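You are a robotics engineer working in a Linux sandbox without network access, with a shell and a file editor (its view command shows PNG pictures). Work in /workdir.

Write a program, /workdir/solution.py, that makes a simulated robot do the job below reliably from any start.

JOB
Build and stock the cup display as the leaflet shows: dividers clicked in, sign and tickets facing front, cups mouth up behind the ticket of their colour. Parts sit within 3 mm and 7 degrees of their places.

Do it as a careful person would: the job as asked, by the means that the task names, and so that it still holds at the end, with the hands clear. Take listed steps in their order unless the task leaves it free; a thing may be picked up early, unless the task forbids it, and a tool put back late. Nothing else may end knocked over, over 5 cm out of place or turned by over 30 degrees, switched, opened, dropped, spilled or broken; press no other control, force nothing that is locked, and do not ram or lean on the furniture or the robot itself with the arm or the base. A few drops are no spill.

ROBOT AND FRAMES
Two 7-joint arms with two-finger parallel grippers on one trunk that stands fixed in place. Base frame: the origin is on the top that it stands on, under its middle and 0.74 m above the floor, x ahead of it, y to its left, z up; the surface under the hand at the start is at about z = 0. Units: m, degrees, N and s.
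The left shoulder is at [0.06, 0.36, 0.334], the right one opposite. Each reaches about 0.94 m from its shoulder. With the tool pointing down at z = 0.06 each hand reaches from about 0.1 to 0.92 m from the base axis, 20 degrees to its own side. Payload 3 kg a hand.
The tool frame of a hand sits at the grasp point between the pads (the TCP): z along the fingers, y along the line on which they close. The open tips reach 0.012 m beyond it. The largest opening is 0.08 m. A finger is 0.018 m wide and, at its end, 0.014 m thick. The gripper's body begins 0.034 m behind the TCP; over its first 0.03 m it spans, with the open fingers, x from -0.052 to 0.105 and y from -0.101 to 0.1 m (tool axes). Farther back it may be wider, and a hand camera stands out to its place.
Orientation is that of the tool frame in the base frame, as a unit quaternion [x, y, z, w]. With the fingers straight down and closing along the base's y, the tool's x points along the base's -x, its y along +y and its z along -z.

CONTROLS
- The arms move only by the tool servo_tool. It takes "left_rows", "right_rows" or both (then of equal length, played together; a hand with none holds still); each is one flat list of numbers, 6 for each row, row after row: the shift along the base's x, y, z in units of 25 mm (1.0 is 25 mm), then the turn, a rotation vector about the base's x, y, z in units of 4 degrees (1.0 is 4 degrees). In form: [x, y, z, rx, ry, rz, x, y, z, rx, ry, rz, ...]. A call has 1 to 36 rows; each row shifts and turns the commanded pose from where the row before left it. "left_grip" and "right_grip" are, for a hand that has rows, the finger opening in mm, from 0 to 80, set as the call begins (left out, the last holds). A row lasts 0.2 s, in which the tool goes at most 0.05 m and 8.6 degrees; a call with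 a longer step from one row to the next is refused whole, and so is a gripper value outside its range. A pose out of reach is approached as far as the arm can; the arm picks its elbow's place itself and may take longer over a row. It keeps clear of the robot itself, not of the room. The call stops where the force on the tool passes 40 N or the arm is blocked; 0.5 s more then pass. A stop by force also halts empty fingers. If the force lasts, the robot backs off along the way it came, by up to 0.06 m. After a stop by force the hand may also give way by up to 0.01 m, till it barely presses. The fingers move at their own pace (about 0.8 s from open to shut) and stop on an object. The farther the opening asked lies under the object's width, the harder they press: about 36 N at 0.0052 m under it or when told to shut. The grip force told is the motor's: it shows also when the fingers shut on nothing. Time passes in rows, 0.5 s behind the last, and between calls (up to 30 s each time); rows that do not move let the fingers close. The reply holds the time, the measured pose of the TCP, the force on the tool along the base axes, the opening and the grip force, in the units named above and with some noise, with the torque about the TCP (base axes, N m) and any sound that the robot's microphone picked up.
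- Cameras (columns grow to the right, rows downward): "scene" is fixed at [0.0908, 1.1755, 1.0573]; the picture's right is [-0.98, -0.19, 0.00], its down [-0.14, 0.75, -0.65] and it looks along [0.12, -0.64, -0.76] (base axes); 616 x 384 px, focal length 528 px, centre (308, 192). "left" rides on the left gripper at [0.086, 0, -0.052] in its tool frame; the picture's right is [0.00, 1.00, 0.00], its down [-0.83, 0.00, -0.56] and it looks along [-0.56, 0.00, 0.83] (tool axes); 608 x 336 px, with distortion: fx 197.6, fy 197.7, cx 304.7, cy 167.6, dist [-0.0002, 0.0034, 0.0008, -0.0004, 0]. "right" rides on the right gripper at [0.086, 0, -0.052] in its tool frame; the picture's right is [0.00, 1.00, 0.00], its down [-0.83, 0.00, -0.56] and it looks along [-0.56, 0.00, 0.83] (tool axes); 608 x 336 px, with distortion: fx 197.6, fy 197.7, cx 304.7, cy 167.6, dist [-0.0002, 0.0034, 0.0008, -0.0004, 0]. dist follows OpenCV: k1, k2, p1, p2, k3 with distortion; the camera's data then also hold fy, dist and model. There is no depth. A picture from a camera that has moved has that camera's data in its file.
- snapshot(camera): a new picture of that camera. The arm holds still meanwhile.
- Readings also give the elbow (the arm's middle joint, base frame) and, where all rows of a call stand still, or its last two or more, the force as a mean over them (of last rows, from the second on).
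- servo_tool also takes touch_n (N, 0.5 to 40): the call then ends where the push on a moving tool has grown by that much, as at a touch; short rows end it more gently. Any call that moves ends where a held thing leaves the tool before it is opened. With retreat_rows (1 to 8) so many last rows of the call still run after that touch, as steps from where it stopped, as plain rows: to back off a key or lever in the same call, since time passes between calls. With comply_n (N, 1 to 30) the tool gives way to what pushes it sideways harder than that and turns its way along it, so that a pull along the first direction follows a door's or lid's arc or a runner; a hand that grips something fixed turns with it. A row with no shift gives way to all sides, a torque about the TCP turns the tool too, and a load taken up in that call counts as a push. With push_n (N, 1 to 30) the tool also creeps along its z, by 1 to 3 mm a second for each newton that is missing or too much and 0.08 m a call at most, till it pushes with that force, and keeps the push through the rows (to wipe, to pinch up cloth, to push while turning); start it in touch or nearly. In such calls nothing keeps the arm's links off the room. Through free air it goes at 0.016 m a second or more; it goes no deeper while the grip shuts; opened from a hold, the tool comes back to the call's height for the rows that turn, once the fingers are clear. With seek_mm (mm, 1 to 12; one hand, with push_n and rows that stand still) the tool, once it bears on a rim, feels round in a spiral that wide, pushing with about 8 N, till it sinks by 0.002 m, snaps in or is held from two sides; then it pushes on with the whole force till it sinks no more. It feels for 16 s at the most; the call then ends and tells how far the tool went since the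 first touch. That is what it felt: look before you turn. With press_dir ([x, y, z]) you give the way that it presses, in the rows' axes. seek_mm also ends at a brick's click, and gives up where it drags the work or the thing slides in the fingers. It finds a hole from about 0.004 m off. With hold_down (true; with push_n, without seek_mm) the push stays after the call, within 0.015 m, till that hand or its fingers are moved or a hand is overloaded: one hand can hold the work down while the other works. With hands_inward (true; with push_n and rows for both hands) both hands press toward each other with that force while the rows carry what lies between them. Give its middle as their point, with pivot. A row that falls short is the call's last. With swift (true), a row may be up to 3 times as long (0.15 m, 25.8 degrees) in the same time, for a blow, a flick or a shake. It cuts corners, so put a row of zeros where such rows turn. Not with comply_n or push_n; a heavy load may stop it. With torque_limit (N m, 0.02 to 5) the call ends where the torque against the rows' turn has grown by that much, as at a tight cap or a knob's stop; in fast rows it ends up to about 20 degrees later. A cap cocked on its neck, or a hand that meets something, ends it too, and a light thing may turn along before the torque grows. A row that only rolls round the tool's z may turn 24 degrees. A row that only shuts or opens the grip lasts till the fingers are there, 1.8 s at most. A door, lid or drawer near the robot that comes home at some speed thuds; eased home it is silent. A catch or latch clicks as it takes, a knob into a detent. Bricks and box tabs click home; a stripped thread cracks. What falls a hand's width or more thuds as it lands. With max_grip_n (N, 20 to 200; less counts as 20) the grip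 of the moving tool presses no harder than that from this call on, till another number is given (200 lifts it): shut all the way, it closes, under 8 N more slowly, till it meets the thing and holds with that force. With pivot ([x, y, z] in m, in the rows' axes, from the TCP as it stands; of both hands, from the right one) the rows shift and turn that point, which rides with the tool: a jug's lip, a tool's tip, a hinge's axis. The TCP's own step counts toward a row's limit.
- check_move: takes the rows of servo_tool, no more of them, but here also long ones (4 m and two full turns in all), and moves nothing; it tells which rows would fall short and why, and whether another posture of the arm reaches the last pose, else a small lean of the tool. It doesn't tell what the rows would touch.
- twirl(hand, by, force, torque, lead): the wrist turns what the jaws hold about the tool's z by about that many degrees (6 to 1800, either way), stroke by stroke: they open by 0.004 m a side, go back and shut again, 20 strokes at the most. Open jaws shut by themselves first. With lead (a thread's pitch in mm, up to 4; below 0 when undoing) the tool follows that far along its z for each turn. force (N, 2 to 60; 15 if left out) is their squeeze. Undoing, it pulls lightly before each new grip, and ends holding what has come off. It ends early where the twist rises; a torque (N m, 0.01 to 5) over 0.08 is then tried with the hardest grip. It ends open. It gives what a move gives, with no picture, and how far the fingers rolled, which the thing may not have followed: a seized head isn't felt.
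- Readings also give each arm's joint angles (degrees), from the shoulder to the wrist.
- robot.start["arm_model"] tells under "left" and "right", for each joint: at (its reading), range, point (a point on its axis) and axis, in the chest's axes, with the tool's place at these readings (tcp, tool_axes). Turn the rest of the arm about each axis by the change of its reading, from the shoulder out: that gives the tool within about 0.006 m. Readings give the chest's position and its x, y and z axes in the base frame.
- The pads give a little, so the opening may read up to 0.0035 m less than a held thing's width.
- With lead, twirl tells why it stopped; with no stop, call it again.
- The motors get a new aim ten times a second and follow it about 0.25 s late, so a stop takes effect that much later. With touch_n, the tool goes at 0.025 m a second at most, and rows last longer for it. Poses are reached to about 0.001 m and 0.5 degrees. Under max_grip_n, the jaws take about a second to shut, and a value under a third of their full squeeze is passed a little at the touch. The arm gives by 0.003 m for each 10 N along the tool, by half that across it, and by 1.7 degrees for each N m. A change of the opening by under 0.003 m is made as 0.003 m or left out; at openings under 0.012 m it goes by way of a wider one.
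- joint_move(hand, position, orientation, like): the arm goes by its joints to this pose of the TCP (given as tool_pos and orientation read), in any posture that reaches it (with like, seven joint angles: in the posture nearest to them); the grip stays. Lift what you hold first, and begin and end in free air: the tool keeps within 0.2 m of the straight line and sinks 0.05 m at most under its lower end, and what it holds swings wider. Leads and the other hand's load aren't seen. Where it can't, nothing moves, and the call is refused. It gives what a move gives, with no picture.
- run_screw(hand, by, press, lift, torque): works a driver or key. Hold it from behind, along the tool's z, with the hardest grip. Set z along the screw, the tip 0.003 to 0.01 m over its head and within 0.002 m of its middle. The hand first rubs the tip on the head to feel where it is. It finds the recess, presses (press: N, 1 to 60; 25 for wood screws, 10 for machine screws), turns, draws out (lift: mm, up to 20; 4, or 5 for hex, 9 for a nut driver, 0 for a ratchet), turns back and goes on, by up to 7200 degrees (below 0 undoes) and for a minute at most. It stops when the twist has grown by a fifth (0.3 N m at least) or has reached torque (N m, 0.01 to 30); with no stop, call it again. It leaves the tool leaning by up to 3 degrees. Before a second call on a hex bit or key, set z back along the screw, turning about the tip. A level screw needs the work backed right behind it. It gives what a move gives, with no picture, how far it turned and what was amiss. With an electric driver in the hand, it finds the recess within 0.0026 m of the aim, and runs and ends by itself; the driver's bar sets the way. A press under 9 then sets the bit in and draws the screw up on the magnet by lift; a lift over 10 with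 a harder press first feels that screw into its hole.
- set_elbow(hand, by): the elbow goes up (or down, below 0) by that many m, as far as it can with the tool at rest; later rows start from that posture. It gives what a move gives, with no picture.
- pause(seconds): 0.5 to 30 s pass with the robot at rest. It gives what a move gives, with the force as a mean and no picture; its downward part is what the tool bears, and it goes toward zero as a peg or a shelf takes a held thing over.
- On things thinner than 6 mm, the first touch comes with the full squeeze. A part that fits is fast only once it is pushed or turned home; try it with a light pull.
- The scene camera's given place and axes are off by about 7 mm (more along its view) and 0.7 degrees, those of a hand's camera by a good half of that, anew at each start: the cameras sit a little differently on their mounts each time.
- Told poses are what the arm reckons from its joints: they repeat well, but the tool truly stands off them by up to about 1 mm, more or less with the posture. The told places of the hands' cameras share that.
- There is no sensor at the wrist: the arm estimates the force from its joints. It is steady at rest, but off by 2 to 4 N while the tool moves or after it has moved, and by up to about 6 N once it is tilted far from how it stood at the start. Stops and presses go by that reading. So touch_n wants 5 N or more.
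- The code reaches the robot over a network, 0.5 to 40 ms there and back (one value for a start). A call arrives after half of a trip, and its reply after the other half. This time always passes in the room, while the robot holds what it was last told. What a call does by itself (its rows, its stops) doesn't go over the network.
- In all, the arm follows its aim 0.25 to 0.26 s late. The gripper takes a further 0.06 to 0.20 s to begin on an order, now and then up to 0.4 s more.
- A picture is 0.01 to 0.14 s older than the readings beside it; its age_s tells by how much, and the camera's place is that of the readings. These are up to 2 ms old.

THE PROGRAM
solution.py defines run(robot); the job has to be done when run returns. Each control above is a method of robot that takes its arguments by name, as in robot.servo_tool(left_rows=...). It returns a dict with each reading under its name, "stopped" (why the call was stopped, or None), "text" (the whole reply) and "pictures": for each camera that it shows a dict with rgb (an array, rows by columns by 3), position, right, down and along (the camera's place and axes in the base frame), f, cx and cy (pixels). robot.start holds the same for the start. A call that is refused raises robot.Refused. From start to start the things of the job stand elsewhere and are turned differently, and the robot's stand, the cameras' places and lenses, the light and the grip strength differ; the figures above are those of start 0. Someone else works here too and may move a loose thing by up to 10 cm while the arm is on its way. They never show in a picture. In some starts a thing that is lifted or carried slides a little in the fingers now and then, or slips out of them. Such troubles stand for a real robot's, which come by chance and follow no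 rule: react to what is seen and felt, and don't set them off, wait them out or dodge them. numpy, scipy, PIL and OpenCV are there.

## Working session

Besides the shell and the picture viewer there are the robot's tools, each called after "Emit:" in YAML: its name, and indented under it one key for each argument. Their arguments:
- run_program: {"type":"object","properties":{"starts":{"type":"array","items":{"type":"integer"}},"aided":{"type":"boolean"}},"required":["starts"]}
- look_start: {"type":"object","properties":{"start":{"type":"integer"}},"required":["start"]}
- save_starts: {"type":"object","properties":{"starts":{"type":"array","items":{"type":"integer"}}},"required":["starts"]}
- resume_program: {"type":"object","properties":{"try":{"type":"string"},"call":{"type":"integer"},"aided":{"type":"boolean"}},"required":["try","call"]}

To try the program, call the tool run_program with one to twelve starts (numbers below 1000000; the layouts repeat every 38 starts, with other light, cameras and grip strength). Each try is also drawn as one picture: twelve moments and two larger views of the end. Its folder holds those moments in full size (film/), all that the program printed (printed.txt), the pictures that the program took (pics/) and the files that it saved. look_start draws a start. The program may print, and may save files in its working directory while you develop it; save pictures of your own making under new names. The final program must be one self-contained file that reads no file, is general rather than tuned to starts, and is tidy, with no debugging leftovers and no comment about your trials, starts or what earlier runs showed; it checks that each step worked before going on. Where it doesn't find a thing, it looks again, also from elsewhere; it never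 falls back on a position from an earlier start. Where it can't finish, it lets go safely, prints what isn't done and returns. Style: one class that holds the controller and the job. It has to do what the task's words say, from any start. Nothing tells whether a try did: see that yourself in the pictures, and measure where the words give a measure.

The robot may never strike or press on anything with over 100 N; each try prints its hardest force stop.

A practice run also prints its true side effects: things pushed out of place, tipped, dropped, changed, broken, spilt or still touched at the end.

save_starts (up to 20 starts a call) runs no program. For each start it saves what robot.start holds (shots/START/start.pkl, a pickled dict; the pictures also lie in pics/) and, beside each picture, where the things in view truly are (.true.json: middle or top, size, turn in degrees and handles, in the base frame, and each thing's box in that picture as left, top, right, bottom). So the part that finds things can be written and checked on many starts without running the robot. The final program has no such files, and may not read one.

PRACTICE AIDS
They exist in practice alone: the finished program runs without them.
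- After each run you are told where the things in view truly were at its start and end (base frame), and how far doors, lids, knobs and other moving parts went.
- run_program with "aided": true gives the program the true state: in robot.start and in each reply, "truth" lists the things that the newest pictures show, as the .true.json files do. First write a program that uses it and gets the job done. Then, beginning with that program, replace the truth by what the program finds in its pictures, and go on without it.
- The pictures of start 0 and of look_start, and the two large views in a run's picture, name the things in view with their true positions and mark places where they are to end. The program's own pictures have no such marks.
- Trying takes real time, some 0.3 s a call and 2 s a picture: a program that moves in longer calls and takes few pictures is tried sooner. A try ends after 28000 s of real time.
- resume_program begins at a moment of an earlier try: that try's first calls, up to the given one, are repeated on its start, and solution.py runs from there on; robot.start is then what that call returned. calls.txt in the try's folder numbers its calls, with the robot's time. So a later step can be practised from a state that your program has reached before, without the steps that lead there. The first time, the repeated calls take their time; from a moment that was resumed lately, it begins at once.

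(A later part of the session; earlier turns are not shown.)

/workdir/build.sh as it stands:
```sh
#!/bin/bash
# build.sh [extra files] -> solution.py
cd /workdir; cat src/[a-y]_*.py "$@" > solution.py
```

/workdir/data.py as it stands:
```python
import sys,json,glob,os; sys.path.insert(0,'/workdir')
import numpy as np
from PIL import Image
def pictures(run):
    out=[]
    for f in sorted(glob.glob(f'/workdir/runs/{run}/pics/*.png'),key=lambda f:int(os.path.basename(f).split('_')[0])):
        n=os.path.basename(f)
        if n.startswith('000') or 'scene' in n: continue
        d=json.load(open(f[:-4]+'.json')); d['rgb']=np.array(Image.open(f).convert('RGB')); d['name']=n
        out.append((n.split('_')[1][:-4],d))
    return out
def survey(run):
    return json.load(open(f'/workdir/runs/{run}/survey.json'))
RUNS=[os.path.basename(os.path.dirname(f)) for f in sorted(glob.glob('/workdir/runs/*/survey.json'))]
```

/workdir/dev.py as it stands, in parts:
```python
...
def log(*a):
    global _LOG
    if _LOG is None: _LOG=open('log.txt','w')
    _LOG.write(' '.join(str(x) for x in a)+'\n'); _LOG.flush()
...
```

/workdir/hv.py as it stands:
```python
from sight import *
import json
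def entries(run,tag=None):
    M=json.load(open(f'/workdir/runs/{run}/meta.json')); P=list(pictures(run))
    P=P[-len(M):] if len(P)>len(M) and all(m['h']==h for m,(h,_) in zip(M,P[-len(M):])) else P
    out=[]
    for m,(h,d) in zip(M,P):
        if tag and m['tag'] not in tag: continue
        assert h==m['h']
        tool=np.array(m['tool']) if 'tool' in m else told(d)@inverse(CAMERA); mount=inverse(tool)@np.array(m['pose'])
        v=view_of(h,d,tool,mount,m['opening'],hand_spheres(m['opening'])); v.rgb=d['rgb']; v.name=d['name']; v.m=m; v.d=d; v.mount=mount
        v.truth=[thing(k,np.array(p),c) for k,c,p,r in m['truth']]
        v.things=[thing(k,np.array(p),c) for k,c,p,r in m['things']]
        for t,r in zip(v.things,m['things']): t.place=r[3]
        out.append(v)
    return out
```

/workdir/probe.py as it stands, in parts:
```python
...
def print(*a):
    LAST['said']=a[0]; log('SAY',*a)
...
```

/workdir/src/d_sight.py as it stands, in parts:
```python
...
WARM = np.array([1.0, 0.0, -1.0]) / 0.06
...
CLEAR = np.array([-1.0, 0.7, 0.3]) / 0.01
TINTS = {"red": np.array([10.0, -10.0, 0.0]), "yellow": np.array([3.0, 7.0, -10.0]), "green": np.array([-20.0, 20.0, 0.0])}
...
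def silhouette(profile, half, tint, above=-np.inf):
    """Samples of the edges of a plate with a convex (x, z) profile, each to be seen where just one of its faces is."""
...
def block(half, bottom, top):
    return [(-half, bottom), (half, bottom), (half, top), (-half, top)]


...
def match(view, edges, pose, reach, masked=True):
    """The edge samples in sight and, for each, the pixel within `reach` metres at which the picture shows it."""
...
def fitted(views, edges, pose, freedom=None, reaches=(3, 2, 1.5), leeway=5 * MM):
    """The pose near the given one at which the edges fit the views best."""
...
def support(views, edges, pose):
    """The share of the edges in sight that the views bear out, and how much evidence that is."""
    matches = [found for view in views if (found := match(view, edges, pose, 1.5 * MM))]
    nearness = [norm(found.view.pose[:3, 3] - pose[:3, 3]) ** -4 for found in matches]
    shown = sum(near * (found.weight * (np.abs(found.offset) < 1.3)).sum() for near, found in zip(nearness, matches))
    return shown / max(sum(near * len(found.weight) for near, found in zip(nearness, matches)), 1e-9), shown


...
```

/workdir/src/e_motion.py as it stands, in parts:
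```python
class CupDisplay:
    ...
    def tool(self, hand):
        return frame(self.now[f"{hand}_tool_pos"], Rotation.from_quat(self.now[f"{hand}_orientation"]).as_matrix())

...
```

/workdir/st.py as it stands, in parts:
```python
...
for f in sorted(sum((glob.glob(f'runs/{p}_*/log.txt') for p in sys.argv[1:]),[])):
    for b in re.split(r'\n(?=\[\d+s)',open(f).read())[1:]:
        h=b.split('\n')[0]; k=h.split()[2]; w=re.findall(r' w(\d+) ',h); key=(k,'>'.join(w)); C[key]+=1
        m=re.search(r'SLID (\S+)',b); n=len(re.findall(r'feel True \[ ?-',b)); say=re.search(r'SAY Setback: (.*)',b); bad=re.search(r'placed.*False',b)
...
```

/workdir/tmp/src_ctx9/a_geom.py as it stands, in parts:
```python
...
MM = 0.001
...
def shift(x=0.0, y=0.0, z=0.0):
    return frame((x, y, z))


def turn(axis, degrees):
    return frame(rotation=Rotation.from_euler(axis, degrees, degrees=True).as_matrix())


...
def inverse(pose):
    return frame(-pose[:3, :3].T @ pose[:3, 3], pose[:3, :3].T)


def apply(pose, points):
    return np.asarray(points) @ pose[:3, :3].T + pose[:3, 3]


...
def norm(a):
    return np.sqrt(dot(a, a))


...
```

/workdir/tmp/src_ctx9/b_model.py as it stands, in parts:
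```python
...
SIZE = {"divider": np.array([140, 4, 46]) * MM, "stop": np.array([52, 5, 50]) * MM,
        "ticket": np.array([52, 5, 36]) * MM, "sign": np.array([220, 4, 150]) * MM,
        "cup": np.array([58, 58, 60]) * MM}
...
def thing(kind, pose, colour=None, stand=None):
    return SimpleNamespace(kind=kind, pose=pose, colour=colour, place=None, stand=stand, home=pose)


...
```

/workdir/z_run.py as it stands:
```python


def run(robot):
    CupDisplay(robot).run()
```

View /workdir/tmp/v.png

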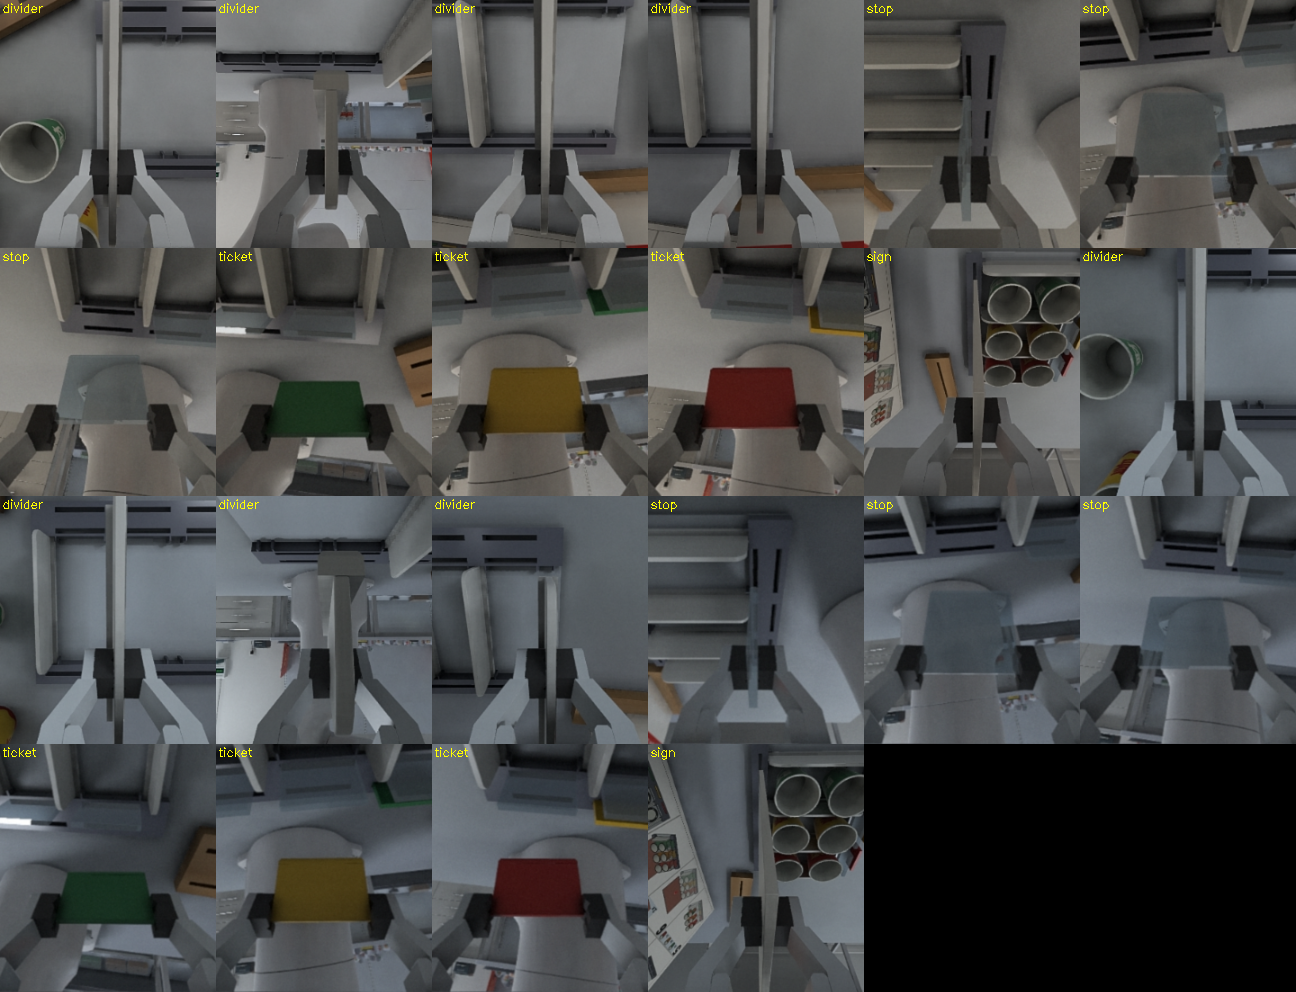

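```bash
cd /workdir && cat sight.py | head -20; cat > hv3.py <<'EOF'
from hv import *
import glob,time,re
def hanging(view,item,pose,tint):
    length,thickness,height=SIZE[item.kind]/MM/2
    edges=silhouette(block(length,-height,height),thickness,TINTS.get(item.colour,tint))
    edges=edges[(np.abs(edges[:,5])<.5)|(edges[:,2]<(height-16)*MM)]
    top=shift(z=(height-6)*MM)
    fits=[fitted([view],edges,pose@shift(z=-slide*MM)@top@turn('x',swing)@inverse(top),np.diag([.1,1,1,40,2,2]),(4,3,2,1.5,1)) for slide in (0,5) for swing in (0,12,-12)]
    pose=max(fits,key=lambda p:support([view],edges,p)[1])
    return pose,support([view],edges,pose)[0]
rng=np.random.default_rng(0)
for r in sorted(glob.glob('runs/050*')):
  r=r[5:]; L=re.split(r'\n(?=\[\d+s)',open(f'runs/{r}/log.txt').read())[1:]; L=[b for b in L if re.match(r'\S+ \S+ (stop|ticket).* w52 .*side-?1',b) and 'feel' in b]; out=[]
  V=[v for v in entries(r,('held',)) if v.m['opening']>.04]
  for v,b in zip(V,L):
    k,c,P=v.m['load']; P=v.tool@np.array(P); v.free[:]=1; it=thing(k,P,c); h=SIZE[k][2]/2
    f=re.findall(r'feel (?:True|False) \[ *(\S+) +(\S+) +([-\d.]+)',b); s=f"{k[0]} felt across {f[-1][1]} rim {f[0][2]} n{len(f)}:"
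    for tint in ([CLEAR,-2*WARM] if k=='stop' else [CLEAR]):
        p,sh=hanging(v,it,P,tint); D=inverse(P)@p
        top=shift(z=h-.006); p2,_=hanging(v,it,P@shift(z=rng.uniform(0,.007))@top@turn('x',rng.uniform(-15,15))@inverse(top),tint)
        s+=f" b{(1000*(apply(D,(0,0,-h))+(0,0,h))).round(1)} r{Rotation.from_matrix(D[:3,:3]).as_rotvec(degrees=True).round(0)} s{sh:.2f} d{1000*norm(apply(p,(0,0,-h))-apply(p2,(0,0,-h))):.1f} |"
    print(r[-3:],re.sub(' +',' ',s))
EOF
./build.sh z_run.py; python3 hv3.py
```

```text
from data import *
from solution import *
import solution as S
def told(d): return frame(d['position'],Rotation.from_matrix(np.array([d[n] for n in ('right','down','along')]).T).as_matrix())
def views_of(run,mounts=None):
    mounts=mounts or {h:CAMERA for h in HANDS}
    V=[]
    for h,d in pictures(run):
        v=view_of(h,d,told(d)@inverse(CAMERA),mounts[h],.08,hand_spheres(.08)); v.rgb=d['rgb']; v.name=d['name']; V.append(v)
    return V
def overlay(v,sets,sc=2,crop=None,gain=1.5):
    im=cv2.resize(np.clip(v.rgb*gain,0,255).astype(np.uint8),None,fx=sc,fy=sc,interpolation=cv2.INTER_CUBIC); allp=[]
    for e,pose in sets:
        m=match(v,e,pose,.002)
        if not m: continue
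        p=project(v,apply(pose,m.points)); allp.append(p)
        for q,n,w,o in zip(p,m.normals,m.weight,m.offset):
            t=n[::-1]*(1,-1)*.7; f=lambda a:tuple(np.round(((a+.5)*sc-.5)*16).astype(int))
            cv2.line(im,f(q-t),f(q+t),(0,255,0) if w>.4 and abs(o)<1.3 else (255,0,255),1,cv2.LINE_AA,4)
    if crop:
112 s felt across 0.4 rim 1.1 n3: b[0. 0.9 0.4] r[ 1. -0. 0.] s0.78 d0.0 | b[0. 0.9 0.3] r[ 1. -0. 0.] s0.55 d0.1 |
112 t felt across 0.2 rim 1.8 n3: b[ 0. 2.4 -0.3] r[ 4. -0. 0.] s0.87 d0.1 |
112 t felt across 0.1 rim 1.9 n3: b[-0.2 3.5 -0. ] r[8. 0. 0.] s0.77 d0.1 |
112 t felt across -0. rim 1.6 n3: b[-0.2 3.9 0. ] r[11. -0. 0.] s0.88 d0.0 |
113 s felt across -0.4 rim 1.1 n3: b[-0.1 0.8 0.5] r[-1. 0. -0.] s0.76 d0.1 | b[-0.1 0.6 0.7] r[-1. 0. -0.] s0.47 d0.1 |
113 t felt across -1.4 rim 1.3 n5: b[ 0.1 4. -1. ] r[ 5. -0. 0.] s0.89 d0.1 |
113 t felt across -1. rim 1. n3: b[-0. 4.3 -0.7] r[ 9. -0. 0.] s0.88 d0.0 |
113 t felt across -0.6 rim 1.1 n3: b[ 0.1 -0.4 -0.4] r[-3. -0. -0.] s0.93 d0.1 |
114 s felt across 0.6 rim -3.1 n3: b[ 0.1 0.9 -4.3] r[ 3. -0. 0.] s0.79 d0.1 | b[ 0.1 0.8 -4.3] r[ 2. -0. -0.] s0.51 d0.1 |
114 s felt across 0.3 rim -2.6 n3: b[-0.2 2.8 -3.8] r[3. 0. 0.] s0.86 d0.1 | b[-0.1 2.9 -3.9] r[3. 0. 0.] s0.59 d11.8 |
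114 t felt across -0.2 rim 1.7 n3: b[ 0.1 5. -1.4] r[ 9. -0. -0.] s0.87 d1.5 |
114 t felt across 1.3 rim 1.1 n4: b[ 0.2 5.7 -0.8] r[10. -0. 0.] s0.87 d0.1 |
114 t felt across 0.2 rim 1. n3: b[ 0.2 4.6 -0.6] r[ 8. -0. 0.] s0.91 d0.0 |
115 s felt across -0.2 rim -2.9 n3: b[-0. 1.7 -4.5] r[ 2. 0. -0.] s0.78 d0.0 | b[ 0. 1.8 -4.6] r[ 2. 0. -0.] s0.54 d0.0 |
115 s felt across 0.3 rim 1.8 n3: b[-0.1 1.4 -0.4] r[ 1. 0. -0.] s0.78 d0.0 | b[-0.2 1.3 -0.3] r[ 1. 0. -0.] s0.53 d0.1 |
115 t felt across 0. rim -3.2 n3: b[-0.1 3.4 -5.4] r[ 6. 0. -0.] s0.91 d0.1 |
115 t felt across -1.7 rim -2.1 n5: b[ 0. 6.7 -4.3] r[10. 0. -0.] s0.91 d0.0 |
115 t felt across 0.4 rim 1.3 n3: b[-0. 4.5 -1.2] r[7. 0. 0.] s0.90 d0.0 |
116 s felt across 0.2 rim 1.5 n3: b[-0.1 2.5 -0.6] r[4. 0. 0.] s0.84 d0.0 | b[-0. 2.4 -0.6] r[4. 0. 0.] s0.54 d0.2 |
116 s felt across 0.2 rim 0.7 n3: b[-0.1 1.9 -0.9] r[ 3. 0. -0.] s0.77 d0.0 | b[-0.1 1.6 -0.8] r[ 3. 0. -0.] s0.49 d0.0 |
116 t felt across -0.3 rim 1.8 n3: b[-0.1 3.7 -0.8] r[ 5. 0. -0.] s0.89 d0.1 |
116 t felt across 0.2 rim 1.8 n3: b[ 0.4 4.6 -0.7] r[ 8. -0. 0.] s0.87 d0.1 |
116 t felt across -0.1 rim 1.2 n3: b[ 0.1 4.8 -1.2] r[7. 0. 0.] s0.90 d0.0 |
117 t felt across -0.3 rim 1.4 n3: b[ 0. 3.5 -0.4] r[ 4. -0. -0.] s0.86 d0.0 |
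117 t felt across 0.2 rim 0.5 n3: b[ 0. -3.5 -1.2] r[-5. -0. -0.] s0.78 d0.0 |
117 t felt across -0.3 rim 1.2 n3: b[ 0. -2.4 -0.7] r[-5. -0. -0.] s0.82 d0.0 |
118 s felt across 0.2 rim 1.3 n3: b[0.1 1.2 0.4] r[3. 0. 0.] s0.78 d1.9 | b[0.2 1.1 0.3] r[ 2. -0. -0.] s0.52 d0.0 |
118 t felt across 0. rim 1.6 n3: b[ 0.3 3. -0.7] r[ 4. -0. 0.] s0.87 d0.0 |
118 t felt across 0.1 rim 1.7 n3: b[ 0.1 4.1 -0.3] r[ 7. -0. 0.] s0.89 d0.4 |
118 t felt across -0.2 rim 1.7 n3: b[-0. 4.3 -0.1] r[ 9. -0. 0.] s0.86 d0.0 |
119 t felt across -0.5 rim 1.5 n3: b[-0. 3.6 -0.6] r[ 5. 0. -0.] s0.87 d0.2 |
119 t felt across 1.9 rim 1.4 n4: b[ 0.1 1.8 -1. ] r[ 6. 0. -0.] s0.81 d0.3 |
119 t felt across 0.1 rim -0.1 n3: b[-0. 3.2 -1.6] r[ 6. 0. -0.] s0.83 d0.1 |
```

```bash
cd /workdir; ls; wc -l src/*; cat build.sh
```

```text
aided.py
ba_tray.py
base.py
build.sh
data.py
dd.py
dev.py
drops.py
ed.py
ex1.py
ex10.py
ex11.py
ex12.py
ex13.py
ex14.py
ex2.py
ex3.py
ex4.py
ex5.py
ex6.py
ex7.py
ex8.py
ex9.py
fit.py
ft.py
ft2.py
held.py
hv.py
hv2.py
hv3.py
ins.py
kin.py
mock.py
mont.py
pics
pl3.py
plan2.py
plantest.py
probe.py
runs
shots
sight.py
slips.py
smoke.py
solution.py
src
st.py
start0
t1.py
t2.py
t3.py
t4.py
t5.py
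tab.py
tmp
vis.py
x1.py
x2.py
x3.py
x4.py
x5.py
x6.py
z_run.py
  261 src/a_geom.py
  109 src/b_model.py
   97 src/c_grasp.py
  418 src/d_sight.py
  218 src/e_motion.py
  204 src/f_look.py
  182 src/g_handle.py
  210 src/h_insert.py
   73 src/i_job.py
 1772 total
#!/bin/bash
# build.sh [extra files] -> solution.py
cd /workdir; cat src/[a-y]_*.py "$@" > solution.py
```

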